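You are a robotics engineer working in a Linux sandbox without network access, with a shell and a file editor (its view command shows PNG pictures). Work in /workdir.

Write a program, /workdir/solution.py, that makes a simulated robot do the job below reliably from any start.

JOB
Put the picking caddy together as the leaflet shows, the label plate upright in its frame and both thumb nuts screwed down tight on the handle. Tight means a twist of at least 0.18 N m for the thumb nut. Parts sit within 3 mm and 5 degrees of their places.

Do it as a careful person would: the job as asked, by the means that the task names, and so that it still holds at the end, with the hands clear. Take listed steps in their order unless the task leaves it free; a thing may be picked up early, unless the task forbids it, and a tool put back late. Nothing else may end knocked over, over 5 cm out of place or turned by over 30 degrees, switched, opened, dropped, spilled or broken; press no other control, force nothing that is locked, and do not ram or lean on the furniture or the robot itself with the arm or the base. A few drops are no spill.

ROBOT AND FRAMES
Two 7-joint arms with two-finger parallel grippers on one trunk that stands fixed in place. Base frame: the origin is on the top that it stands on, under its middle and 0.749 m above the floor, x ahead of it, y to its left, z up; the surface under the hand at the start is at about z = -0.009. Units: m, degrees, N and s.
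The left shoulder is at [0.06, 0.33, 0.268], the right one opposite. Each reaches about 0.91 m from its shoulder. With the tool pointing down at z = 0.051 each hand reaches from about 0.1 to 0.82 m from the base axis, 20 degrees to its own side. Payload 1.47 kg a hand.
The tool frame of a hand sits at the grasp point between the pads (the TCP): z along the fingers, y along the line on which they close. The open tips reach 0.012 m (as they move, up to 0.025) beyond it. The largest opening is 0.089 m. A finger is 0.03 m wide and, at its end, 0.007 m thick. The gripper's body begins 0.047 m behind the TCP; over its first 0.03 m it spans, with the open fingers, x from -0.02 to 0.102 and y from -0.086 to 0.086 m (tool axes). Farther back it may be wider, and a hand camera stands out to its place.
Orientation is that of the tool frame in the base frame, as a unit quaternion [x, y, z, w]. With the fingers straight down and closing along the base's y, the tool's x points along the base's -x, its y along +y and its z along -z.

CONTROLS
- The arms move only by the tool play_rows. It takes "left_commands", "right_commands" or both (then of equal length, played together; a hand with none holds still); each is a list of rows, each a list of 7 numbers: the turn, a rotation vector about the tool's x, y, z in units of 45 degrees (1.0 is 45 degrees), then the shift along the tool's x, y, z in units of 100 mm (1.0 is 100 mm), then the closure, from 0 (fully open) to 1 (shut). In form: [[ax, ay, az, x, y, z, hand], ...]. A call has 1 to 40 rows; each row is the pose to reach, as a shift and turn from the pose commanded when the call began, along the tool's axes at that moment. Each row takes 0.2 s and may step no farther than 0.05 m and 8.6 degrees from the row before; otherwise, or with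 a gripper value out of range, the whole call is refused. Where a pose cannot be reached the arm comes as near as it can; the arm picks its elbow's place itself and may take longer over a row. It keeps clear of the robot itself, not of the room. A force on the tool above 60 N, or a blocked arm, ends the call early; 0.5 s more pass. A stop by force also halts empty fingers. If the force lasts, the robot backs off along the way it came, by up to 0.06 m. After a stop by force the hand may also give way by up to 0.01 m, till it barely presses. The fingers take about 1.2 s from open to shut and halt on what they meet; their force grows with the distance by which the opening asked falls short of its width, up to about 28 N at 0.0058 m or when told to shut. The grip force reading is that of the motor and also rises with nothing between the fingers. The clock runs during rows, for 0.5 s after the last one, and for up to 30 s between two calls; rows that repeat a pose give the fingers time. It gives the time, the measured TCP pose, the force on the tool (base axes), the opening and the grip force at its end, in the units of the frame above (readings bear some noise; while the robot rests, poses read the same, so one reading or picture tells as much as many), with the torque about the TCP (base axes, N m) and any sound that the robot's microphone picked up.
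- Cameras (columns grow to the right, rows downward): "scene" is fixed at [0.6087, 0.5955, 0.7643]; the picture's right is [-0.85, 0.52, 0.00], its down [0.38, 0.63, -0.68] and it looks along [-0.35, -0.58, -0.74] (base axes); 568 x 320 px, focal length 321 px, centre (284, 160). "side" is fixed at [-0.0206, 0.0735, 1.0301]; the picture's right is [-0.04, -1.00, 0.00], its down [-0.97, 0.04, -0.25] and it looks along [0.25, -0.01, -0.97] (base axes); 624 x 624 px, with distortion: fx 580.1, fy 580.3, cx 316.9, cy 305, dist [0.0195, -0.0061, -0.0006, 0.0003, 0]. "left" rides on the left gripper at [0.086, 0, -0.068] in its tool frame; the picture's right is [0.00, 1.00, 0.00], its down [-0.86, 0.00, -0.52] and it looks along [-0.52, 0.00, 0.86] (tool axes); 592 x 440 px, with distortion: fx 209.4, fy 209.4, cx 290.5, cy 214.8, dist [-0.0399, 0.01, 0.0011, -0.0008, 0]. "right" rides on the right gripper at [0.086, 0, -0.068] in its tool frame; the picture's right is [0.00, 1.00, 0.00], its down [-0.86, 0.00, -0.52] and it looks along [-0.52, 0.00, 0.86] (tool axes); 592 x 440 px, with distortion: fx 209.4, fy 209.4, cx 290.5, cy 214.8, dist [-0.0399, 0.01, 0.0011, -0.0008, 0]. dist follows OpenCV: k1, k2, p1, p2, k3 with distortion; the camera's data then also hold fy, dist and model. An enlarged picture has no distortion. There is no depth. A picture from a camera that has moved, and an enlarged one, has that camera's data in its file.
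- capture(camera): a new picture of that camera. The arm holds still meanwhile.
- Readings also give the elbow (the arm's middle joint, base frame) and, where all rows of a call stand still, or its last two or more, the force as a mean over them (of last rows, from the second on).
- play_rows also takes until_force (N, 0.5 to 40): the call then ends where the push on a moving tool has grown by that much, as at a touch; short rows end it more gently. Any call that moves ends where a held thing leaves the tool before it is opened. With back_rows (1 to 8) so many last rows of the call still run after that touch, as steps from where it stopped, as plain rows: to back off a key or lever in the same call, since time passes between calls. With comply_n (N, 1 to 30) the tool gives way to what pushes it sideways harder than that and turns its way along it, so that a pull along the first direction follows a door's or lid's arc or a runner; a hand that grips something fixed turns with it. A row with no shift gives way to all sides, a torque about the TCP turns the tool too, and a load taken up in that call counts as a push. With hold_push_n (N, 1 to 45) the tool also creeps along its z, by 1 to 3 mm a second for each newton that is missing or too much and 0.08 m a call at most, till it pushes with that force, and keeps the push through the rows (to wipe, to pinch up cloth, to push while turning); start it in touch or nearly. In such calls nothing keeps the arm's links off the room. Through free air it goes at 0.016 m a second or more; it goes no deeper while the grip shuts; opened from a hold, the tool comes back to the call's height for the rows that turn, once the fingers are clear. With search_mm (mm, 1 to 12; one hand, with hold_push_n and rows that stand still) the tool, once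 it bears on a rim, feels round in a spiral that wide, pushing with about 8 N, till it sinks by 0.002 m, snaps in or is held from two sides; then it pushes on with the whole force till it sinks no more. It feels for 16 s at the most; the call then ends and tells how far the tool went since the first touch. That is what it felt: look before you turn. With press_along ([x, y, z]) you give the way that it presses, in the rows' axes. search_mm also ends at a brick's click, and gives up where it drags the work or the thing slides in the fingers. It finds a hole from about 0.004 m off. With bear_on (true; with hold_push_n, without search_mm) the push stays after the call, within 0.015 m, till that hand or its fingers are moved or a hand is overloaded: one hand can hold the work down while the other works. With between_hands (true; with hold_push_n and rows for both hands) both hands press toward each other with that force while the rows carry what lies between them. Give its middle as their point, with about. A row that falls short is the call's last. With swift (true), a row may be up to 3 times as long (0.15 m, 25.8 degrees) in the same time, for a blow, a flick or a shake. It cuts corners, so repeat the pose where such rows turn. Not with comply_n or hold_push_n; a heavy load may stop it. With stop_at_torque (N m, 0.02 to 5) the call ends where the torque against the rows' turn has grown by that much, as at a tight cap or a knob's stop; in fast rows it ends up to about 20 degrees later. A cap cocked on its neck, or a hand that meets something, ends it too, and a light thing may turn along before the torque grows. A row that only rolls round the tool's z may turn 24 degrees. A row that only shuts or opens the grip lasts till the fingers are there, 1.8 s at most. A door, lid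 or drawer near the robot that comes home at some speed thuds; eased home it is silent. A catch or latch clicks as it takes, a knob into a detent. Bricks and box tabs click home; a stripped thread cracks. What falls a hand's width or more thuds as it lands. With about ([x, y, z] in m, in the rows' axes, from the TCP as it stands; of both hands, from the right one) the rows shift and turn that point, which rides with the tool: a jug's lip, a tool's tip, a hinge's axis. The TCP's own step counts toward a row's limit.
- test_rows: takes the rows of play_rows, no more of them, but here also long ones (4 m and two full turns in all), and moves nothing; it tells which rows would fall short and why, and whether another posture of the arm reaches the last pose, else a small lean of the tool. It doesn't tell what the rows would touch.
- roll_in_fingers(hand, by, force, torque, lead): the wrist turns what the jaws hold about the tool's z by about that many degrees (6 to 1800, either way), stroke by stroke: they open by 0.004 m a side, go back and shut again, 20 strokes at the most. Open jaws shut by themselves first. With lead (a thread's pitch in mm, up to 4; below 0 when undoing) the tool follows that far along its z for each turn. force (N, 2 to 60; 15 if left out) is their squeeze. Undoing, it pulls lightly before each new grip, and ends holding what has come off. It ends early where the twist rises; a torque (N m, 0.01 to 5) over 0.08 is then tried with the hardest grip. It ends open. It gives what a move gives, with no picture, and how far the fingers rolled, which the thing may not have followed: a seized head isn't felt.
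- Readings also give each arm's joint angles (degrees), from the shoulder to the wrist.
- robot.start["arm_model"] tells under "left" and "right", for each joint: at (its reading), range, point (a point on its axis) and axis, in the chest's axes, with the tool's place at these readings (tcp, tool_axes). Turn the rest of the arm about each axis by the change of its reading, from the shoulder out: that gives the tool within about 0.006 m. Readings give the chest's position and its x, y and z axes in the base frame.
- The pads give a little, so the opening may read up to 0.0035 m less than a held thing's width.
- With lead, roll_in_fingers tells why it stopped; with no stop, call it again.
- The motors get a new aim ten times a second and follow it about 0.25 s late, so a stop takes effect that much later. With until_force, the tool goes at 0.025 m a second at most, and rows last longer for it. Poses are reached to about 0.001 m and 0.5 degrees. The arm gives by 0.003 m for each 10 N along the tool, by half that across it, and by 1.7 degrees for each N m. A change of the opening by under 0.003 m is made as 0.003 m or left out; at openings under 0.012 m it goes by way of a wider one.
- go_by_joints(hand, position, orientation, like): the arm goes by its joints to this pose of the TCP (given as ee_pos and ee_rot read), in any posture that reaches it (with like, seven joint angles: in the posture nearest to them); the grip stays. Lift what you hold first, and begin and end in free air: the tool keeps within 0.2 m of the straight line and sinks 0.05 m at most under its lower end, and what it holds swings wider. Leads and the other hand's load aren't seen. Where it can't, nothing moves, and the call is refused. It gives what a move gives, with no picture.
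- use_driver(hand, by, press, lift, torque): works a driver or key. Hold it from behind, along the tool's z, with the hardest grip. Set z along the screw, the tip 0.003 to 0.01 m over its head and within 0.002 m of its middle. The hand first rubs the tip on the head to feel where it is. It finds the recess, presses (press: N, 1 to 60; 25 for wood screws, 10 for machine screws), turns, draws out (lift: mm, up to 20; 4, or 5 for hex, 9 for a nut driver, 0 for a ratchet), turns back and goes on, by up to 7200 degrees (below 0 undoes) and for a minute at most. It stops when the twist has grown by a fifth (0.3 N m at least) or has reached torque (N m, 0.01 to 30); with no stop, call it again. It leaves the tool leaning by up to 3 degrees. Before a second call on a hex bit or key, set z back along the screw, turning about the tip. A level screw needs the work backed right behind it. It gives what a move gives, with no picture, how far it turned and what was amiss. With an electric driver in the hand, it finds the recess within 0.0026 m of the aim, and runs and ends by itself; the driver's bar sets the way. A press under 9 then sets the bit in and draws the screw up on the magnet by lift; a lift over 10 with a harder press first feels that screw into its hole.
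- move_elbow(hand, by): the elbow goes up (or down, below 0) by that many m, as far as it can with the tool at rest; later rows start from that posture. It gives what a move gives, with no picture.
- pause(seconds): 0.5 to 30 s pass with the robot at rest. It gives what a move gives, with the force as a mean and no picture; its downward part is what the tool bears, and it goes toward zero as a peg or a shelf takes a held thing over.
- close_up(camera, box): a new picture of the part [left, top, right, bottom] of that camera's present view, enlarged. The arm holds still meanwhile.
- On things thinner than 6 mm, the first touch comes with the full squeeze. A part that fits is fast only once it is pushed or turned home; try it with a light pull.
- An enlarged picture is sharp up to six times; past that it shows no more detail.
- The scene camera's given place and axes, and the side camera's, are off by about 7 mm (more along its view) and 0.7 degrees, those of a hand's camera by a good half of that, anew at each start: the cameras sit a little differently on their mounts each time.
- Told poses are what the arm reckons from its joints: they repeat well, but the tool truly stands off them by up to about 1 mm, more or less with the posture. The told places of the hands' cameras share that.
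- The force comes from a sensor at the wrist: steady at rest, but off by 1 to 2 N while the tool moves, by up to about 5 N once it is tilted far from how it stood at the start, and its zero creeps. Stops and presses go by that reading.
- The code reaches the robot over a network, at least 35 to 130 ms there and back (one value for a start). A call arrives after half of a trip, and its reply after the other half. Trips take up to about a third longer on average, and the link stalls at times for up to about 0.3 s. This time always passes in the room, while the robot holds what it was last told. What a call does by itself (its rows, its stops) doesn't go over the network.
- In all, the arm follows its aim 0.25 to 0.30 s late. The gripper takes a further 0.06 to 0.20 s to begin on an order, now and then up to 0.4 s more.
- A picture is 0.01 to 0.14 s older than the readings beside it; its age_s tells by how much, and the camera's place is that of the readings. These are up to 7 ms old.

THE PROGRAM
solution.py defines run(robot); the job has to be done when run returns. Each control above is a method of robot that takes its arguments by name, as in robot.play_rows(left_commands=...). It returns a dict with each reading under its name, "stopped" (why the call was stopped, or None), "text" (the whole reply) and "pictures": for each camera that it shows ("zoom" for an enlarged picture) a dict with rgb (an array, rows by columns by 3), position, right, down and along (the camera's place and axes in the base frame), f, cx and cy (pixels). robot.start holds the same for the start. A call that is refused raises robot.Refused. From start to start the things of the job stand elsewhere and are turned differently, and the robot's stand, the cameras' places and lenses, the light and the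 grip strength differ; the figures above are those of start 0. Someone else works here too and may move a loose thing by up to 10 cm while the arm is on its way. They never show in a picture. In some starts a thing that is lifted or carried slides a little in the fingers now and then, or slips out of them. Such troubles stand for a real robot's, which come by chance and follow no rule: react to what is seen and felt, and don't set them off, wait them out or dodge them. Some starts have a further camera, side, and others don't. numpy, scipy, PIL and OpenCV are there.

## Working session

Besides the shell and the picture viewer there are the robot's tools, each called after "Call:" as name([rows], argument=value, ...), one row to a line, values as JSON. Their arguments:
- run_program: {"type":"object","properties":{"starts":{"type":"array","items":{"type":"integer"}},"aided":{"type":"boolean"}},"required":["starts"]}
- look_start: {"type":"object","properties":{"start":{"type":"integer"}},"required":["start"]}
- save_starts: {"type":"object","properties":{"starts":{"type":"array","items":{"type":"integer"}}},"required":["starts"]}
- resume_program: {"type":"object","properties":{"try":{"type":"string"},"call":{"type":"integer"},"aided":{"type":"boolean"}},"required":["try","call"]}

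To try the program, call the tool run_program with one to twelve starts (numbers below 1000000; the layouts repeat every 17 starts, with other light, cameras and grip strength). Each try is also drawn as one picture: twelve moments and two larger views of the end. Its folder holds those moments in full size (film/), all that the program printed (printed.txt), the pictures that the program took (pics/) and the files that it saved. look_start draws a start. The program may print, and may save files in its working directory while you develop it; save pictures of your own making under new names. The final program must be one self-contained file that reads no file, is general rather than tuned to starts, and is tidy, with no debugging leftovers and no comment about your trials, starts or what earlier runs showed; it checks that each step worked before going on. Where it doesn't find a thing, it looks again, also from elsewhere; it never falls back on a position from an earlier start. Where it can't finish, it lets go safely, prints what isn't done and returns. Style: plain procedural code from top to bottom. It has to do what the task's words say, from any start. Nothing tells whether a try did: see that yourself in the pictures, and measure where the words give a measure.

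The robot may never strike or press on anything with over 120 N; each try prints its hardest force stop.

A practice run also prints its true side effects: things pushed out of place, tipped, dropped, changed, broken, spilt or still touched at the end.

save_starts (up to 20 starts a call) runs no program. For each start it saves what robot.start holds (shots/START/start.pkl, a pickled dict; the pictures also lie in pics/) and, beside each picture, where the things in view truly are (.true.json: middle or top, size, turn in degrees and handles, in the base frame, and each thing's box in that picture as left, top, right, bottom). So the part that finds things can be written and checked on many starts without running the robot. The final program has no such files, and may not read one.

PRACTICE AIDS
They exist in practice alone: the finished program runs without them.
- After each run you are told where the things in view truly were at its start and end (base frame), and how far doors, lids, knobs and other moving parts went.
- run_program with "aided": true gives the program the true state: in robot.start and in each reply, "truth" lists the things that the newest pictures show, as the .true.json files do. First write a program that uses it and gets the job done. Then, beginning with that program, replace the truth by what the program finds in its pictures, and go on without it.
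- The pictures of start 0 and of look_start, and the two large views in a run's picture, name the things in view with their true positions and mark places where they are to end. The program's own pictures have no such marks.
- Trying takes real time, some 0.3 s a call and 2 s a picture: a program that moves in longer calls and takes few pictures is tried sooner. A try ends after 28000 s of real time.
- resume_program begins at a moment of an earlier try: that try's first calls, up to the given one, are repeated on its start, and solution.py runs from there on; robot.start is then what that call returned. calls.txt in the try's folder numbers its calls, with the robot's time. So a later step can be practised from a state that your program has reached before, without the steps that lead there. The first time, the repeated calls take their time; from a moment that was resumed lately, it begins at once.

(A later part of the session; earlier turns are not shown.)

```bash
cd /workdir && wc -l src/*.py && cat build.sh && cat src/10_base.py src/20_shapes.py
```

```text
   68 src/10_base.py
  181 src/20_shapes.py
  200 src/25_vision.py
   87 src/27_find.py
  107 src/28_fallen.py
  112 src/30_motion.py
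  345 src/40_plan.py
  177 src/50_look.py
  240 src/90_run.py
 1517 total
cd /workdir; cat src/*.py > prog.py; cat prog.py $1 rec.py > solution.py; printf '\ndef note(*a): pass\n' >> prog.py; python3 -m py_compile solution.py; python3 names.py solution.py
"""Put the picking caddy together: partition, dividers, label, handle, thumb nuts."""
from itertools import islice, product
from types import SimpleNamespace

import cv2
import numpy as np
from scipy.optimize import least_squares
from scipy.spatial.transform import Rotation

MM = 0.001
HANDS = ("left", "right")
OTHER = {"left": "right", "right": "left"}
SIDE = {"left": 1, "right": -1}
SHOULDER = {"left": np.array([0.06, 0.33]), "right": np.array([0.06, -0.33])}
WIDEST = 0.0888


class Setback(Exception):
    """A step did not come out as it should."""


def altered(record, **changes):
    return SimpleNamespace(**{**vars(record), **changes})


# ---------------------------------------------------------------- poses (4 x 4 matrices)

def shift(x=0.0, y=0.0, z=0.0):
    pose = np.eye(4)
    pose[:3, 3] = x, y, z
    return pose


def turn(x=0.0, y=0.0, z=0.0):
    """The pose for a rotation vector in degrees."""
    pose = np.eye(4)
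    pose[:3, :3] = Rotation.from_rotvec([x, y, z], degrees=True).as_matrix()
    return pose


def twist(pose):
    """The rotation vector of a pose, in degrees."""
    return Rotation.from_matrix(pose[:3, :3]).as_rotvec(degrees=True)


def inv(pose):
    return np.linalg.inv(pose)


def placed(pose, points):
    return np.asarray(points) @ pose[:3, :3].T + pose[:3, 3]


def heading(pose):
    return np.degrees(np.arctan2(pose[1, 0], pose[0, 0]))


def apart(a, b):
    """Distance and angle between two poses."""
    return np.linalg.norm(a[:3, 3] - b[:3, 3]), np.linalg.norm(twist(inv(a) @ b))


def unit(vectors):
    return vectors / (np.linalg.norm(vectors, axis=-1, keepdims=True) + 1e-12)


DOWN = turn(y=180)
MOUNT = shift(0.087, 0, -0.068) @ turn(y=-31) @ turn(z=90)


# ---------------------------------------------------------------- shapes (entered in mm)
# An edge sample is a row of: point, direction, the normals of its two faces, and a radius
# (for the outline of a round bar about that line). A box is a pose and three half sizes.

X, Y, Z = np.eye(3)


def line(a, b, face=Z, other_face=None, gap=4.0, radius=0.0):
    a, b = np.array(a, float), np.array(b, float)
    count = max(3, round(np.linalg.norm(b - a) / gap))
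    faces = np.r_[face, face if other_face is None else other_face]
    return np.array([np.r_[(a + (b - a) * k / (count + 1)) * MM, unit(b - a), faces, radius * MM]
                     for k in range(1, count + 1)])


def ring(x, y, z, radius, count=16, lobes=0.0, face=Z):
    """A level circle on a face. With lobes it is a knob's rim, which also shows from the side."""
    angle = np.arange(count) * 2 * np.pi / count + np.array([[0], [1e-3]])
    reach = radius + lobes * np.cos(8 * angle)
    here, ahead = np.stack([x + reach * np.cos(angle), y + reach * np.sin(angle), z + 0 * angle], -1)
    along, faces = unit(ahead - here), np.tile(face, (count, 1))
    return np.c_[here * MM, along, faces, unit(faces + 1.5 * lobes * np.cross(along, Z)), np.zeros(count)]


def bar(a, b, radius, gap=6.0):
    return np.vstack([line(a, b, Z, -Z, gap, side * radius) for side in (-1, 1)])


def slab(corners, thickness, face, gap=4.0):
    """The edges of a flat piece, whose corners run anticlockwise round the normal of its face."""
    corners, half, edges = np.array(corners, float), face * thickness / 2, []
    rims = unit(np.cross(corners - np.roll(corners, 1, 0), face))
    for k, (a, b) in enumerate(zip(np.roll(corners, 1, 0), corners)):
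        edges += [line(a + half, b + half, face, rims[k], gap), line(a - half, b - half, -face, rims[k], gap),
                  line(a - half, a + half, rims[k - 1], rims[k], gap)]
    return np.vstack(edges)


def box(x0, x1, y0, y1, z0, z1):
    low, high = np.array([x0, y0, z0]) * MM, np.array([x1, y1, z1]) * MM
    return shift(*(low + high) / 2), np.abs(high - low) / 2


def moved(pose, boxes):
    return [(pose @ centre, half) for centre, half in boxes]


def tub_edges():
    edges = []
    for s in (-1, 1):
        edges += [line((s * 79.9, -118, 69.1), (s * 79.9, 118, 69.1), -s * X, gap=8),
                  line((s * 77.1, -118, 69.2), (s * 77.1, 118, 69.2), s * X, gap=8),
                  line((-73, s * 124.9, 69.1), (73, s * 124.9, 69.1), -s * Y, gap=8),
                  line((-12, s * 99.3, 71.5), (12, s * 99.3, 71.5)), ring(0, s * 110, 89.8, 2.0, 12)]
        for e in (-1, 1):
            edges += [line((e * 11.8, s * 99, 71.5), (e * 11.8, s * 120, 71.5)),
                      line((e * 14, s * 122.2, 69.2), (e * 73, s * 122.2, 69.2), s * Y, gap=8)]
    return np.vstack(edges)


def handle_edges():
    corners = [(-123.8, -12.85, 3), (123.8, -12.85, 3), (123.8, 12.85, 3), (-123.8, 12.85, 3)]
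    edges = [slab(corners, 6, Z, 10), bar((-36, 0, 56), (36, 0, 56), 8)]
    for s in (-1, 1):
        edges += [ring(s * 110, 0, 6, 3.75), bar((s * 57, 0, 8), (s * 53.5, 0, 40), 7.5)]
    return np.vstack(edges)


def nut_edges():
    return np.vstack([ring(0, 0, 14.5, 13.5, 48, 1), ring(0, 0, 15.7, 5.8, 28), ring(0, 0, 15.7, 3.2, 20),
                      ring(0, 0, 4, 13.5, 48, 1, -Z), ring(0, 0, 0, 7.7, 20, 0, -Z), ring(0, 0, 0, 4.3, 20, 0, -Z),
                      bar((0, 0, 4), (0, 0, 14), 14, 2), bar((0, 0, 0), (0, 0, 4), 7.7)])


def leaflet_edges():
    corners = [(-210, -96, 3), (210, -96, 3), (210, 43, 264), (-210, 43, 264)]
    return np.vstack([line(corners[k - 1], corners[k], Z, -Z, 15) for k in range(4)])


def tip_reach(opening):
    """How far the finger tips stand beyond the TCP, in m."""
    return np.sqrt(0.055 ** 2 - (opening / 2 - 0.010) ** 2) - 0.030


def hand_boxes(opening):
    """The fingers and the body of a hand, and last its camera and the stalk of that."""
    y, tip, boxes = opening / 2 / MM, tip_reach(opening) / MM, []
    for s in (-1, 1):
        boxes += [box(-15, 15, s * y, s * (y + 6.5), tip - 45, tip),
                  box(-10, 10, s * y, s * (y + 13), tip - 45, tip - 12),
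                  box(-14, 14, s * y, s * (y + 18), tip - 62, tip - 38),
                  box(-14, 14, s * (y + 5), s * (y + 31), tip - 75, tip - 48),
                  box(-14, 14, s * (y + 20), s * (52 + 0.78 * y), tip - 88, tip - 58)]
    return boxes + [box(-22, 26, -52, 52, -80, -43), box(-57, 38, -52, 52, -175, -79),
                    box(-50, 50, -50, 50, -290, -175), box(72, 110, -14, 14, -97, -61), box(35, 85, -6, 6, -125, -88)]


def hold(anchor, width, gap, bite, cost=0.0):
    """A place for the fingers, which close along the anchor's y and reach the bite beyond it along its z."""
    return SimpleNamespace(anchor=anchor, width=width * MM, opening=(width + gap) * MM, bite=bite * MM, cost=cost)


def nut_holds():
    """From the top, best between the lobes; and aslant, so that the nut can be set down a quarter turn on."""
    slants = [(0.3, 5.4, 38), (2.9, 2.8, 52), (2.9, 13.2, 128), (0.3, 10.6, 142)]
    return ([hold(shift(z=16 * MM) @ turn(z=22.5 * k) @ DOWN, 27, 8, 13, 0 if k % 2 else 3) for k in range(8)]
            + [hold(turn(z=22.5 + 45 * k) @ shift(x * MM, 0, z * MM) @ turn(y=slant) @ shift(z=-10 * MM), 27, 8, 10, 6)
               for k, (x, z, slant) in product(range(8), slants)])


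def make_shape(foot=0.0, period=180, blanks=(), **rest):
    """A thing looks the same after a turn by its period. It has its colour at the spots and another at the blanks.

    Level is the height at which it is sought, and foot that of its stand. Entry is the height over its
    seat at which it meets its guides, and slack the height under which it counts as entered."""
    return SimpleNamespace(foot=foot, period=period, blanks=blanks, **rest)


def plate_shape(length, thickness, height, colour, bite, entry, rib=0, barcode=False):
    x, y, middle, holds = length / 2, thickness / 2, shift(z=height / 2 * MM), []
    corners = [(3 - x, 0, 0), (x - 3, 0, 0), (x, 0, 3), (x, 0, height), (-x, 0, height), (-x, 0, 3)]
    marks = [line((e * 21.3, s * y, 8), (e * 21.3, s * y, 25), s * Y, gap=2) for s, e in product((-1, 1), (-1, 1)) if barcode]
    spots = ([(k * x, 0, height - drop) for k in np.linspace(-0.84, 0.84, 7) for drop in (2, 5)]
             + [(s * (x - 4), 0, k * height) for s in (-1, 1) for k in (0.1, 0.4, 0.65)])
    for angle, side in product((0, 90, 180, 270), (0, -1, 1)):
        span, depth = (height, length) if angle % 180 else (length, height)
        spot = middle @ turn(y=angle) @ shift(side * min(span / 2 - 19, 45) * MM)
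        holds.append(hold(spot @ shift(z=depth / 2 * MM) @ DOWN, thickness, 15, 14 if angle else bite, 3 * abs(side)))
        if depth < 78:
            holds.append(hold(spot @ turn(x=90 if angle < 180 else -90), depth, 12, y + rib + 0.7, 1 + abs(side)))
    return make_shape(
        edges=np.vstack([slab(corners, thickness, -Y), *marks]), holds=holds, entry=entry * MM, slack=16 * MM,
        boxes=[box(-x, x, -y, y, 0, height)] + [box(s * 38, s * 46, -y - rib, y + rib, 0, height) for s in (-1, 1) if rib],
        level=height * MM, foot=5 * MM, colour=colour, spots=np.array(spots) * MM,
        blanks=line((-20, 0, 19), (20, 0, 19), Y, -Y) if barcode else [])


SHAPES = {
    "tub": make_shape(
        edges=tub_edges(), level=70 * MM, colour="green",
        boxes=[box(-80, 80, -125, 125, 0, 2), box(-80, -77, -125, 125, 0, 69), box(77, 80, -125, 125, 0, 69),
               box(-80, 80, -125, -122, 0, 69), box(-80, 80, 122, 125, 0, 69), box(-87, -80, -35, 35, 30, 64),
               box(-12, 12, -122, -99, 0, 71), box(-12, 12, 99, 122, 0, 71), box(-3, 3, -113, -107, 71, 90),
               box(-3, 3, 107, 113, 71, 90), box(-97, -81, -90, 90, 0, 18), box(81, 97, -90, 90, 0, 18),
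               box(-45, 45, -142, -126, 0, 18), box(-45, 45, 126, 142, 0, 18)]
        + [box(s * 73, s * 77, e * 38, e * 46, 0, 66) for s, e in product((-1, 1), (-1, 1))],
        spots=np.array(list(product([-77, 77], range(-110, 111, 44), [62]))
                       + list(product(range(-66, 67, 44), [-122, 122], [62]))) * MM),
    "leaflet": make_shape(
        edges=leaflet_edges(), level=3 * MM, period=360, colour="light",
        boxes=moved(shift(0, -0.096, 0) @ turn(x=62), [box(-210, 210, 0, 300, -4, 3)])
        + [box(-150, 150, -20, 96, 0, 140)],
        spots=np.array([(x, -96 + 139 * k, 3 + 261 * k) for x in range(-200, 201, 80) for k in (0.07, 0.5, 0.97)]) * MM),
    "partition": plate_shape(196, 4, 67, "dark", 24, 67, rib=5),
    "divider": plate_shape(74, 3, 64, "light", 22, 67),
    "label": plate_shape(61, 3, 50, "yellow", 12, 35, barcode=True),
    "handle": make_shape(
        edges=handle_edges(), level=6 * MM, colour="orange", entry=18 * MM, slack=5 * MM,
        holds=[hold(shift(z=56 * MM) @ turn(x=roll) @ DOWN @ shift(z=-8 * MM), 16, 20, 22, abs(roll) / 6) for roll in (0, -35, 35)]
        + [hold(shift(s * 55 * MM, 0, 27 * MM) @ turn(x=e * 90) @ turn(z=90) @ shift(z=-8 * MM), 15, 16, 16, 1)
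           for s, e in product((-1, 1), (-1, 1))],
        boxes=[box(-124, 124, -13, 13, 0, 6), box(-56, 56, -8, 8, 48, 64), box(-64, -48, -8, 8, 4, 50),
               box(48, 64, -8, 8, 4, 50)],
        spots=np.array(list(product((-119, -98, -80, 80, 98, 119), (-6, 6), [6])) + [(-25, 0, 56), (25, 0, 56)]) * MM),
    "nut": make_shape(
        edges=nut_edges(), level=15 * MM, period=45, colour="dark", entry=12 * MM, slack=9 * MM,
        holds=nut_holds(), boxes=[box(-13, 13, -13, 13, 0, 14)], spots=ring(0, 0, 13, 9.5, 12)[:, :3], blanks=ring(0, 0, 16, 4.5, 8)),
}

# The camera pole, and the arms' round columns with their flanges.
STAND = [box(-45, 45, -45, 45, 0, 70), box(-90, 77, -27, 27, 70, 108), box(-20, 20, -20, 20, 120, 900)] + [
    (shift(*SHOULDER[hand], height / 2) @ turn(z=yaw), np.array([radius, 0.4 * radius, height / 2]))
    for hand, yaw, (radius, height) in product(HANDS, (0, 45, 90, 135), [(0.046, 0.3), (0.057, 0.008)])]

# Where the parts belong, in the tub's frame, in the leaflet's order.
SEATS = ([("partition", shift(z=4 * MM) @ turn(z=90))]
         + [("divider", shift(x * MM, y * MM, 4 * MM)) for y, x in product((-42, 42), (39.7, -39.7))]
         + [("label", shift(-82.8 * MM, 0, 34 * MM) @ turn(z=90)), ("handle", shift(z=72 * MM) @ turn(z=90))]
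         + [("nut", shift(0, y * MM, 78 * MM)) for y in (-110, 110)])
```

```bash
cd /workdir && cat src/30_motion.py src/40_plan.py
```

```text
# ---------------------------------------------------------------- moving the arms

def tool(job, hand):
    """The measured pose of a hand."""
    pose = shift(*job.reading[hand + "_ee_pos"])
    pose[:3, :3] = Rotation.from_quat(job.reading[hand + "_ee_rot"]).as_matrix()
    return pose


def as_rows(job, hand, poses):
    """Rows for a path, with turns that run on past half a circle."""
    rows, angles = [], np.zeros(3)
    for pose in poses:
        step = inv(job.aim[hand]) @ pose
        angles = min(twist(step), twist(step) - 360 * unit(twist(step)), key=lambda way: np.linalg.norm(way - angles))
        rows.append(np.r_[angles / 45, step[:3, 3] * 10, 1 - job.opening[hand] / WIDEST].tolist())
    return {hand + "_commands": rows}


def subdivide(start, path, stride):
    """Cut a path into rows that the robot takes."""
    poses = []
    for end in path:
        distance, angle = apart(start, end)
        count = int(max(distance / stride, angle / 7.5)) + 1
        for part in np.arange(1, count + 1) / count:
            poses.append(shift(*(end - start)[:3, 3] * part) @ start @ turn(*twist(inv(start) @ end) * part))
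        start = end
    return poses


def take_reading(job, reading):
    """Keep a reading, and track the thing that is held."""
    job.reading, thing = reading, job.held
    if thing:
        thing.pose = tool(job, thing.hand) @ inv(thing.grasp.pose)
        if reading[thing.hand + "_width"] < max(0.3 * thing.grasp.width, thing.grasp.width - 8 * MM):
            job.held, thing.hand, thing.lost = None, None, True
            raise Setback("it slipped out of the fingers")


def play(job, hand, poses, **options):
    """Play poses as rows and keep track of the commanded pose. Gives the reason for a stop, or None."""
    for first in range(0, len(poses), 38):
        rows = poses[first:first + 38]
        reading = job.reading = job.robot.play_rows(**as_rows(job, hand, rows), **options)
        error = inv(rows[-1]) @ tool(job, hand)
        distance, angle = apart(error, np.eye(4))
        if reading["stopped"] and "as much as was asked" not in reading["stopped"] and "it sank" not in reading["stopped"] or not reading["stopped"] and (distance > 3 * MM or angle > 1): print("   play", (reading["stopped"] or "")[:190], round(distance * 1e3, 1), round(angle, 1), reading[hand + "_force"], reading[hand + "_width"], [l for l in reading["text"].split("\n") if "sound" in l or "heard" in l])  # DEBUG
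        near = not reading["stopped"] and distance < 2 * MM and apart(job.aim[hand], rows[-1])[0] < 0.1
        job.aim[hand] = (rows[-1] @ shift(*error[:3, 3] * (0.4 if near else 1))
                         @ turn(*twist(error) * (0.3 if angle < 1 else 1)))
        take_reading(job, reading)
        if reading["stopped"] or distance > 10 * MM or angle > 4:
            return reading["stopped"] or "the arm fell short"
    return None


def follow(job, hand, path, stride=0.035, **options):
    """Go along a path that should be free."""
    stop = play(job, hand, subdivide(job.aim[hand], path, stride) + [path[-1]], **options)
    if stop:
        raise Setback(stop)


def grip(job, hand, opening):
    job.opening[hand] = opening
    play(job, hand, [job.aim[hand]] * 4)


def raise_elbow(job, hand):
    """Bring the elbow back up where it has swung to the side, so that the arm stays over the things."""
    wrist = placed(job.aim[hand], [0, 0, -0.25])[:2] - SHOULDER[hand]
    elbow = job.reading[hand + "_elbow"][:2] - SHOULDER[hand]
    if abs(unit(wrist) @ [elbow[1], -elbow[0]]) > 0.08:
        reading = job.reading = job.robot.move_elbow(hand=hand, by=0.3)
        job.aim[hand] = tool(job, hand)
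        take_reading(job, reading)


def to_polar(hand, pose):
    """Radius and bearing from the shoulder, height, spin against the bearing, and lean."""
    x, y = pose[:2, 3] - SHOULDER[hand]
    axis = np.cross([0, 0, -1], pose[:3, 2])
    lean = unit(axis) * np.degrees(np.arctan2(np.linalg.norm(axis), -pose[2, 2]))
    bearing = np.degrees(np.arctan2(y, x))
    spin = (heading(turn(*-lean) @ pose @ DOWN) - bearing) % 360
    return np.array([np.hypot(x, y), bearing, pose[2, 3], spin, lean[0], lean[1]])


def from_polar(hand, polar):
    radius, bearing, height, spin, *lean = polar
    x, y = SHOULDER[hand] + radius * turn(z=bearing)[:2, 0]
    return shift(x, y, height) @ turn(*lean) @ turn(z=spin + bearing) @ DOWN


def arc(hand, start, end, via=()):
    """A path round the shoulder, by way of some points, on which the wrist stays within its range."""
    stops = np.linspace(to_polar(hand, start), to_polar(hand, end), len(via) + 2)
    for stop, point in zip(stops[1:], via):
        stop[:2] = to_polar(hand, shift(*point) @ DOWN)[:2]
    path = []
    for a, step in zip(stops, np.diff(stops, axis=0)):
        count = int(max(abs(step[1]) / 20, abs(step[1] + step[3]) / 50, np.hypot(*step[4:]) / 30)) + 1
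        path += [from_polar(hand, a + step * k / count) for k in range(1, count + 1)]
    return path


def parked(hand):
    return from_polar(hand, [0.38, 70 * SIDE[hand], 0.32, 180, 0, 0])


# ---------------------------------------------------------------- planning the ways

def raised(pose, height):
    return shift(z=height) @ pose


def obstacles(job, *ignored):
    things = [thing for thing in job.things if not thing.lost and all(thing is not other for other in ignored)]
    return job.fixtures + [part for thing in things for part in moved(thing.pose, thing.shape.boxes)]


def hand_now(job, hand):
    return moved(tool(job, hand), hand_boxes(job.reading[hand + "_width"]))


def surroundings(job, hand, *ignored):
    """The obstacles and the other hand."""
    return obstacles(job, *ignored) + hand_now(job, OTHER[hand])


def clearance(boxes, others, enough=0.05):
    """The gap that two sets of boxes leave at least."""
    (a, half_a), (b, half_b) = (map(np.array, zip(*group)) for group in (boxes, others))
    between = (a[:, None] - b)[..., :3, 3]
    spans = [np.einsum("nij,nj->ni", np.abs(pose[:, :3, :3]), half) for pose, half in ((a, half_a), (b, half_b))]
    i, j = np.nonzero((np.abs(between) - spans[0][:, None] - spans[1]).max(-1) < enough)
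    axes_a, axes_b = a[i, :3, :3], b[j, :3, :3]
    across = np.cross(axes_a[..., None], axes_b[..., None, :], axis=1).reshape(-1, 3, 9)
    axes = unit(np.concatenate([axes_a, axes_b, across + 1e-9], -1).swapaxes(1, 2))
    gaps = (np.abs(axes @ between[i, j, :, None]) - np.abs(axes @ axes_a) @ half_a[i, :, None]
            - np.abs(axes @ axes_b) @ half_b[j, :, None])
    return gaps.max(1).min(initial=enough)


def detours(job, hand, start, end):
    """Lists of points by which to carry a thing round the open tub rather than across it, best first."""
    x, y, _ = placed(inv(job.tub.pose), end[:3, 3])
    around = placed(job.tub.pose, [(0.125, y, 0), (0.125, 0.17, 0), (x, 0.17, 0), (-0.125, 0.17, 0),
                                   (-0.125, y, 0), (-0.125, -0.17, 0), (x, -0.17, 0), (0.125, -0.17, 0)])
    options = [around[np.array([k + 3 * way, k + way, k])[-count:] % 8]
               for k, (way, count) in product((0, 2, 4, 6), [(1, 1), (1, 2), (-1, 2), (1, 3), (-1, 3)])]

    def cost(via):
        stops = np.array([pose[:3, 3] for pose in [start] + arc(hand, start, end, via)])
        points = np.linspace(stops[:-1], stops[1:], 20, axis=1).reshape(-1, 3)
        over_tub = np.all(np.abs(placed(inv(job.tub.pose), points)[:, :2]) < [0.1, 0.14], 1)
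        return np.hypot(*np.diff(points[:, :2], axis=0).T) @ (1 + 5 * over_tub + 3 * (points[:, 0] < 0.2))[1:]

    direct = cost(())
    return [via for via in sorted(options, key=cost)[:2] if cost(via) < direct - 0.05]


def gap_along(path, boxes, room, enough):
    return min(clearance(moved(pose, boxes), room, enough) for pose in [path[0]] + subdivide(path[0], path[1:], 0.015))


def climb(hand, pose, height, boxes, room):
    """Two poses by which a hand rises: straight at first, and once clear away from the columns and the end of its reach."""
    away = min((pose[:2, 3] - column for column in SHOULDER.values()), key=np.linalg.norm)
    inward, rise = SHOULDER[hand] - pose[:2, 3], max(height - pose[2, 3], 0)
    aside = (unit(away) * max(0.18 - np.linalg.norm(away), 0)
             + unit(inward) * max(np.linalg.norm(inward) + 0.46 * height - 0.76, 0))
    top = shift(*aside, rise) @ pose
    bends = [raised(pose, lift) for lift in np.arange(15 * MM, rise, 15 * MM) if aside.any()]
    return [next((bend for bend in bends if gap_along([bend, top], boxes, room, 6 * MM) > 5 * MM), raised(pose, rise)), top]


def routes(job, hand, start, end, body, load, room, vias=()):
    """Paths up, round the shoulder and down on which a hand's body and its load stay clear of the room."""
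    tight = []
    for via, height in product([*vias, ()], (0.13, 0.17, 0.21, 0.27, 0.37)):
        up, down = (climb(hand, pose, job.table + height, body + load, room) for pose in (start, end))
        across = arc(hand, up[1], down[1], via)
        gap = gap_along(up[1:] + across, body + load, room, 12 * MM)
        if gap > 1 * MM and gap_along([end] + down, body, room, 1 * MM) > 0:
            stops = [start] + up + across + [down[0], end]
            path = [b for a, b in zip(stops, stops[1:-1]) if not np.allclose(a, b, atol=1e-4)] + [end]
            if gap < 12 * MM:
                tight.insert(0, path)
            else:
                yield path
    yield from tight


def in_reach(job, hand, path):
    try:
        text = job.robot.test_rows(**as_rows(job, hand, path))["text"]
    except job.robot.Refused:
        return False
    if "every row is in reach" not in text: note("reach", hand, len(path), text[:260].replace("\n", " "))  # DEBUG
    return "every row is in reach" in text


def load_of(job, hand):
    """The boxes of what a hand holds, in its own frame."""
    return moved(inv(job.held.grasp.pose), job.held.shape.boxes) if job.held and job.held.hand == hand else []


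def way_to(job, hand, end):
    """A free path for a hand that its arm can follow, or None."""
    load = load_of(job, hand)
    vias = detours(job, hand, job.aim[hand], end) if load and job.held.kind not in ("partition", "handle") else []
    paths = routes(job, hand, job.aim[hand], end, hand_boxes(job.reading[hand + "_width"]), load,
                   surroundings(job, hand, load and job.held), vias)
    return next((path for path in paths if in_reach(job, hand, path)), None)


def back_off(job, hand):
    """Move a hand a little way to where it has the most room."""
    load = load_of(job, hand)
    boxes, room = hand_boxes(job.reading[hand + "_width"]) + load, surroundings(job, hand, load and job.held)
    poses = [shift(*step) @ job.aim[hand] for step in product((0, -0.03, 0.03), (0, -0.03, 0.03), (0.03, 0.005))]
    for pose in sorted(poses, key=lambda pose: -clearance(moved(pose, boxes), room)):
        if in_reach(job, hand, [pose]):
            play(job, hand, subdivide(job.aim[hand], [pose], 0.01), until_force=8)
            return


def travel(job, hand, end):
    """Go to a pose by a free way, and feel the way down among the things."""
    path = way_to(job, hand, end)
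    if path is None:
        back_off(job, hand)
        path = way_to(job, hand, end)
    if path is None:
        raise Setback("there is no free way")
    if end[2, 3] < job.table + 0.125 and len(path) > 1:
        follow(job, hand, path[:-1])
        follow(job, hand, [end], until_force=10)
    else:
        follow(job, hand, path)


def park(job, hand):
    if hand not in job.parked:
        travel(job, hand, parked(hand))
        raise_elbow(job, hand)
        job.parked.add(hand)


def take_turn(job, hand, opening):
    """Clear the way for an empty hand, and set its fingers in free air."""
    if not job.held:
        park(job, OTHER[hand])
    job.parked.discard(hand)
    if job.opening[hand] != opening:
        if job.aim[hand][2, 3] < job.table + 0.12:
            follow(job, hand, climb(hand, job.aim[hand], job.table + 0.13, hand_boxes(job.opening[hand]), obstacles(job)))
        grip(job, hand, opening)
    raise_elbow(job, hand)


def strain(hand, pose):
    """How awkward a pose is for an arm."""
    points = placed(pose, [(0, 0, -0.25), (0, 0, 0), MOUNT[:3, 3]])
    radius, bearing, _, spin = to_polar(hand, pose @ shift(z=-0.25))[:4]
    crowding = 0.22 - np.hypot(*(points[:, :2] - SHOULDER[OTHER[hand]]).T).min()
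    return ((max(0.27 - radius, radius - 0.6, 0) / 0.055) ** 2 + (max(crowding, 0) / 0.04) ** 2
            + ((spin - 180) / 135) ** 6 + (max(abs(bearing - 20 * SIDE[hand]) - 90, 0) / 12) ** 2)


# ---------------------------------------------------------------- choosing grasps

def grasps(shape):
    """Tool poses that hold a shape, in its frame. A pitched finger's leading corner goes as deep as the bite."""
    for place, yaw, pitch in product(shape.holds, (0, 180), (0, 8, -8, 18, -18, 30, -30, 42, -42, 52, -52)):
        if pitch == 0 or place.bite > 10 * MM:
            corner = 15 * MM * np.sign(pitch)
            pose = (place.anchor @ turn(z=yaw) @ shift(corner * min(abs(pitch) / 45 - 1, 0), 0, place.bite)
                    @ turn(y=pitch) @ shift(corner, 0, -tip_reach(place.width)))
            yield altered(place, pose=pose, cost=place.cost + abs(pitch) / 8)


def poised(thing, grasp, gap=20 * MM):
    """The tool pose from which the fingers go straight into a grasp."""
    return thing.pose @ grasp.pose @ shift(z=-grasp.bite - gap)


def cramp(pose, opening, room):
    """A cost for the lack of room round a hand."""
    gap = clearance(moved(pose, hand_boxes(opening)), room, 5 * MM)
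    return (5 * MM - gap) / (2 * MM) if gap > 1 * MM else np.inf


def pick_options(job, thing):
    """The costs, hands and grasps with which a thing can be taken or is held."""
    options = [(0.0, thing.hand, thing.grasp)] if thing.hand else []
    for hand in set(HANDS) - {thing.hand}:
        room = surroundings(job, hand, thing) if thing.hand else obstacles(job, thing)
        for grasp in grasps(thing.shape):
            pose = thing.pose @ grasp.pose
            cost = grasp.cost + strain(hand, pose) + 0.3 * (hand in job.parked) + 3 * (1 + pose[2, 2]) ** 2
            cost += 5 * sum(grasp.anchor is anchor for anchor in thing.missed)
            if pose[2, 2] < 0.2 and cost < 20:
                options.append((cost + cramp(pose, grasp.opening, room), hand, grasp))
    return sorted((option for option in options if option[0] < 20), key=lambda option: option[:2])


def turned(thing, pose):
    """The poses in which a thing looks the same."""
    return [pose @ turn(z=yaw) for yaw in range(0, 360, thing.shape.period)]


def setting_costs(hand, grasp, goals, room):
    """The costs and poses of those goals at which a hand can set a thing."""
    costs = [(strain(hand, goal @ grasp.pose), goal) for goal in goals if (goal @ grasp.pose)[2, 2] < -0.6]
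    return [(cost + cramp(goal @ grasp.pose, grasp.opening, room), goal) for cost, goal in costs if cost < 15]


def seating_costs(job, thing, seat, hand, grasp, room):
    """The same for its seat. That needs a grasp from the top, and for a nut one along its axis."""
    from_top = grasp.pose[2, 2] < (-0.99 if thing.kind == "nut" else -0.7)
    return setting_costs(hand, grasp, turned(thing, job.tub.pose @ seat) if from_top else [], room)


def standing(job, room):
    """The obstacles other than the table."""
    return [(centre, half) for centre, half in room if centre[2, 3] > job.table - 0.02]


def free_places(job, thing, room):
    """Poses on the table, between the arms, in which to set a thing down. An upturned nut goes on its side first."""
    poses = [shift(x, y, job.table) @ turn(z=yaw) for x in np.arange(0.26, 0.5, 0.04)
             for y in np.arange(-0.48, 0.5, 0.04) for yaw in range(0, thing.shape.period, 90)]
    poses = [pose for pose in poses if clearance(moved(pose, thing.shape.boxes), standing(job, room)) > 40 * MM]
    poses = sorted(poses, key=lambda pose: apart(pose, thing.pose)[0] + 1.5 * abs(pose[1, 3]))[:2]
    if thing.kind == "nut" and thing.pose[2, 2] < -0.3:
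        on_side = shift(z=13.4 * MM) @ turn(y=90) @ turn(z=22.5) @ inv(middle(thing.shape))
        poses = [pose @ turn(z=yaw) @ on_side for pose in poses[:1] for yaw in range(0, 360, 45)]
    return [goal for pose in poses for goal in turned(thing, pose)]


def meeting_costs(job, hand, grasp, onward, room):
    """The costs and poses at which a hand can hold a thing out for the other to take with one of the onward grasps."""
    body = moved(grasp.pose, hand_boxes(grasp.opening))
    cost, second = next(((cost, other) for cost, other in onward if cramp(other.pose, other.opening, body) < 1), (0, None))
    options = []
    for y, yaw, lean in product((-0.2, 0, 0.2), (-35, 0, 35), (0, -40)) if second else ():
        a, b = grasp.pose[:3, 2], second.pose[:3, 2]
        pose = np.eye(4)
        pose[:3, :3] = Rotation.align_vectors([SIDE[hand] * Y, -Z], [b - a, a + b - 0.01 * grasp.pose[:3, 0]])[0].as_matrix()
        pose = shift(0.36, y, 0.21) @ turn(z=yaw) @ turn(y=lean) @ pose @ shift(*-grasp.anchor[:3, 3])
        over_tub = max(0.22 - abs(y - job.tub.pose[1, 3]), 0) / 0.1
        options.append((cost + over_tub + (abs(yaw) - lean) / 70 + strain(OTHER[hand], pose @ second.pose)
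                        + cramp(pose @ second.pose, second.opening, room) + strain(hand, pose @ grasp.pose)
                        + cramp(pose @ grasp.pose, grasp.opening, room), pose))
    return [(cost, pose, second) for cost, pose in sorted(options, key=lambda option: option[0])[:4]]


def carry_options(job, thing, seat):
    """The ways to get a thing on: to its seat, to a better place on the table, or to the other hand."""
    room, options, onward = obstacles(job, thing), [], {}
    for hand in HANDS:
        costs = [(grasp.cost + min([cost for cost, _ in seating_costs(job, thing, seat, hand, grasp, room)] + [9]), grasp)
                 for grasp in grasps(thing.shape)]
        onward[hand] = sorted(costs, key=lambda option: option[0])[:60]
    least = min(onward[hand][0][0] for hand in HANDS)
    places = [] if thing.shape.foot else free_places(job, thing, room)
    for cost, hand, grasp in pick_options(job, thing)[:50]:
        ends = [("table", extra + least + 5, goal, None) for extra, goal in setting_costs(hand, grasp, places, room)]
        if thing.measured:
            ends += [("seat", *end, None) for end in seating_costs(job, thing, seat, hand, grasp, room)]
        if thing.kind != "nut":
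            ends += [("hand", extra + 10, *rest) for extra, *rest in meeting_costs(job, hand, grasp, onward[OTHER[hand]], room)]
        for purpose, extra, goal, second in ends:
            repeats = sum(np.allclose(goal @ grasp.pose, pose, atol=0.02) for pose in thing.tried)
            options.append(SimpleNamespace(cost=cost + extra + repeats * (1 if purpose == "seat" else 5),
                                           hand=hand, grasp=grasp, goal=goal, purpose=purpose, second=second))
    return sorted((option for option in options if option.cost < 45), key=lambda option: option.cost)


def plan_carry(job, thing, seat):
    """The best of the ways to get a thing on that the arm can follow, or None."""
    ways, room = {}, obstacles(job, thing)
    for plan in carry_options(job, thing, seat)[:400]:
        hand, grasp = plan.hand, plan.grasp
        start, key = thing.pose @ grasp.pose, (hand, id(grasp))
        if key not in ways and hand != thing.hand:
            take_turn(job, hand, grasp.opening)
            way = way_to(job, hand, poised(thing, grasp))
            ways[key] = way + [start] if way and in_reach(job, hand, way + [start]) else None
        if ways.get(key, []) is not None:
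            load = moved(inv(grasp.pose), thing.shape.boxes)
            onward = islice(routes(job, hand, start, plan.goal @ grasp.pose, hand_boxes(grasp.width), load, room), 3)
            if thing.hand == OTHER[hand] or any(in_reach(job, hand, ways.get(key, []) + path) for path in onward):
                thing.tried.append(plan.goal @ grasp.pose)
                print(" plan", thing.kind, hand, "%s%.1f" % (plan.purpose, plan.cost), to_polar(hand, start).round(2), to_polar(hand, plan.goal @ grasp.pose).round(2), len(ways), grasp.width, (grasp.anchor[:3, 3] * 1e3).round())  # DEBUG
                return plan
    return None


# ---------------------------------------------------------------- choosing a way to drag

def hemmed_in(thing, pose, around):
    """How hard it is to get at a thing that lies in a pose."""
    above = shift(*(pose @ middle(thing.shape))[:3, 3]) @ DOWN
    return (min(strain(hand, above @ turn(z=yaw)) for hand, yaw in product(HANDS, (0, 90, 180, 270)))
            + (30 * MM - clearance(moved(pose, thing.shape.boxes), around, 30 * MM)) / (8 * MM))


def drag_steps(job, thing):
    """The costs of the shifts along the table that nothing bars and that lay a thing most open."""
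    around, boxes, steps = standing(job, obstacles(job, thing)), thing.shape.boxes, []
    least = min(clearance(moved(thing.pose, boxes), around), 0) - 1.5 * MM
    for angle in range(0, 360, 20):
        ends = [shift(*distance * turn(z=angle)[:2, 0]) for distance in (0.02, 0.04, 0.07, 0.1)]
        costs = [(hemmed_in(thing, end @ thing.pose, around) + 10 * np.hypot(*end[:2, 3]), end) for end in ends
                 if gap_along([thing.pose, end @ thing.pose], boxes, around, 1 * MM) > least]
        steps += sorted(costs, key=lambda step: step[0])[:2]
    return sorted(steps, key=lambda step: step[0])[:8]


def touches(thing):
    """The costs and poses of shut fingers whose tips rest on a thing's upper face."""
    centre, half = moved(thing.pose, thing.shape.boxes)[0]
    axis = np.argmax(np.abs(centre[2, :3]))
    for (u, v), lean, bearing, spin in product([(0, 0), (0.7, 0), (-0.7, 0), (0, 0.7), (0, -0.7)], (0, 20, 35, 50),
                                               range(0, 360, 30), (0, 90, 180, 270)):
        if lean or not spin:
            spot = placed(centre, half * np.insert([float(u), v], axis, np.sign(centre[2, axis])))
            attitude = turn(z=bearing) @ turn(y=lean) @ turn(z=spin) @ DOWN
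            x, y, _ = np.clip(-8 * np.sign(centre[2, axis]) * centre[:3, axis] @ attitude[:3, :3], -1, 1)
            yield lean / 15 + abs(u + v), shift(*spot) @ attitude @ shift(-x * 14 * MM, -y * 6 * MM, -tip_reach(0))


def plan_drag(job, thing):
    """A hand, and the poses between which it can drag a thing into the open, or None."""
    room, steps, body, options = obstacles(job, thing), drag_steps(job, thing), hand_boxes(0), []
    for hand, (cost, pose) in product(HANDS, touches(thing)):
        cost += strain(hand, pose) + 5 * sum(np.allclose(pose, other, atol=0.02) for other in thing.tried)
        if cost < 15:
            options.append((cost + cramp(raised(pose, 2 * MM), 0, room), hand, pose))
    for cost, hand, pose in sorted(options, key=lambda option: option[0])[:200]:
        ends = [step @ pose for _, step in steps if cost < 20 and gap_along([pose, step @ pose], body, room, 1 * MM) > 0]
        if ends:
            take_turn(job, hand, 0)
            way = way_to(job, hand, raised(pose, 20 * MM))
            for end in ends[:3] if way else ():
                if in_reach(job, hand, way + [raised(pose, -4 * MM), raised(end, -4 * MM)]):
                    thing.tried.append(pose)
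                    print(" nudge", thing.kind, hand, round(cost, 1), to_polar(hand, pose).round(2), (end - pose)[:2, 3].round(3))  # DEBUG
                    return hand, pose, end
    return None
```

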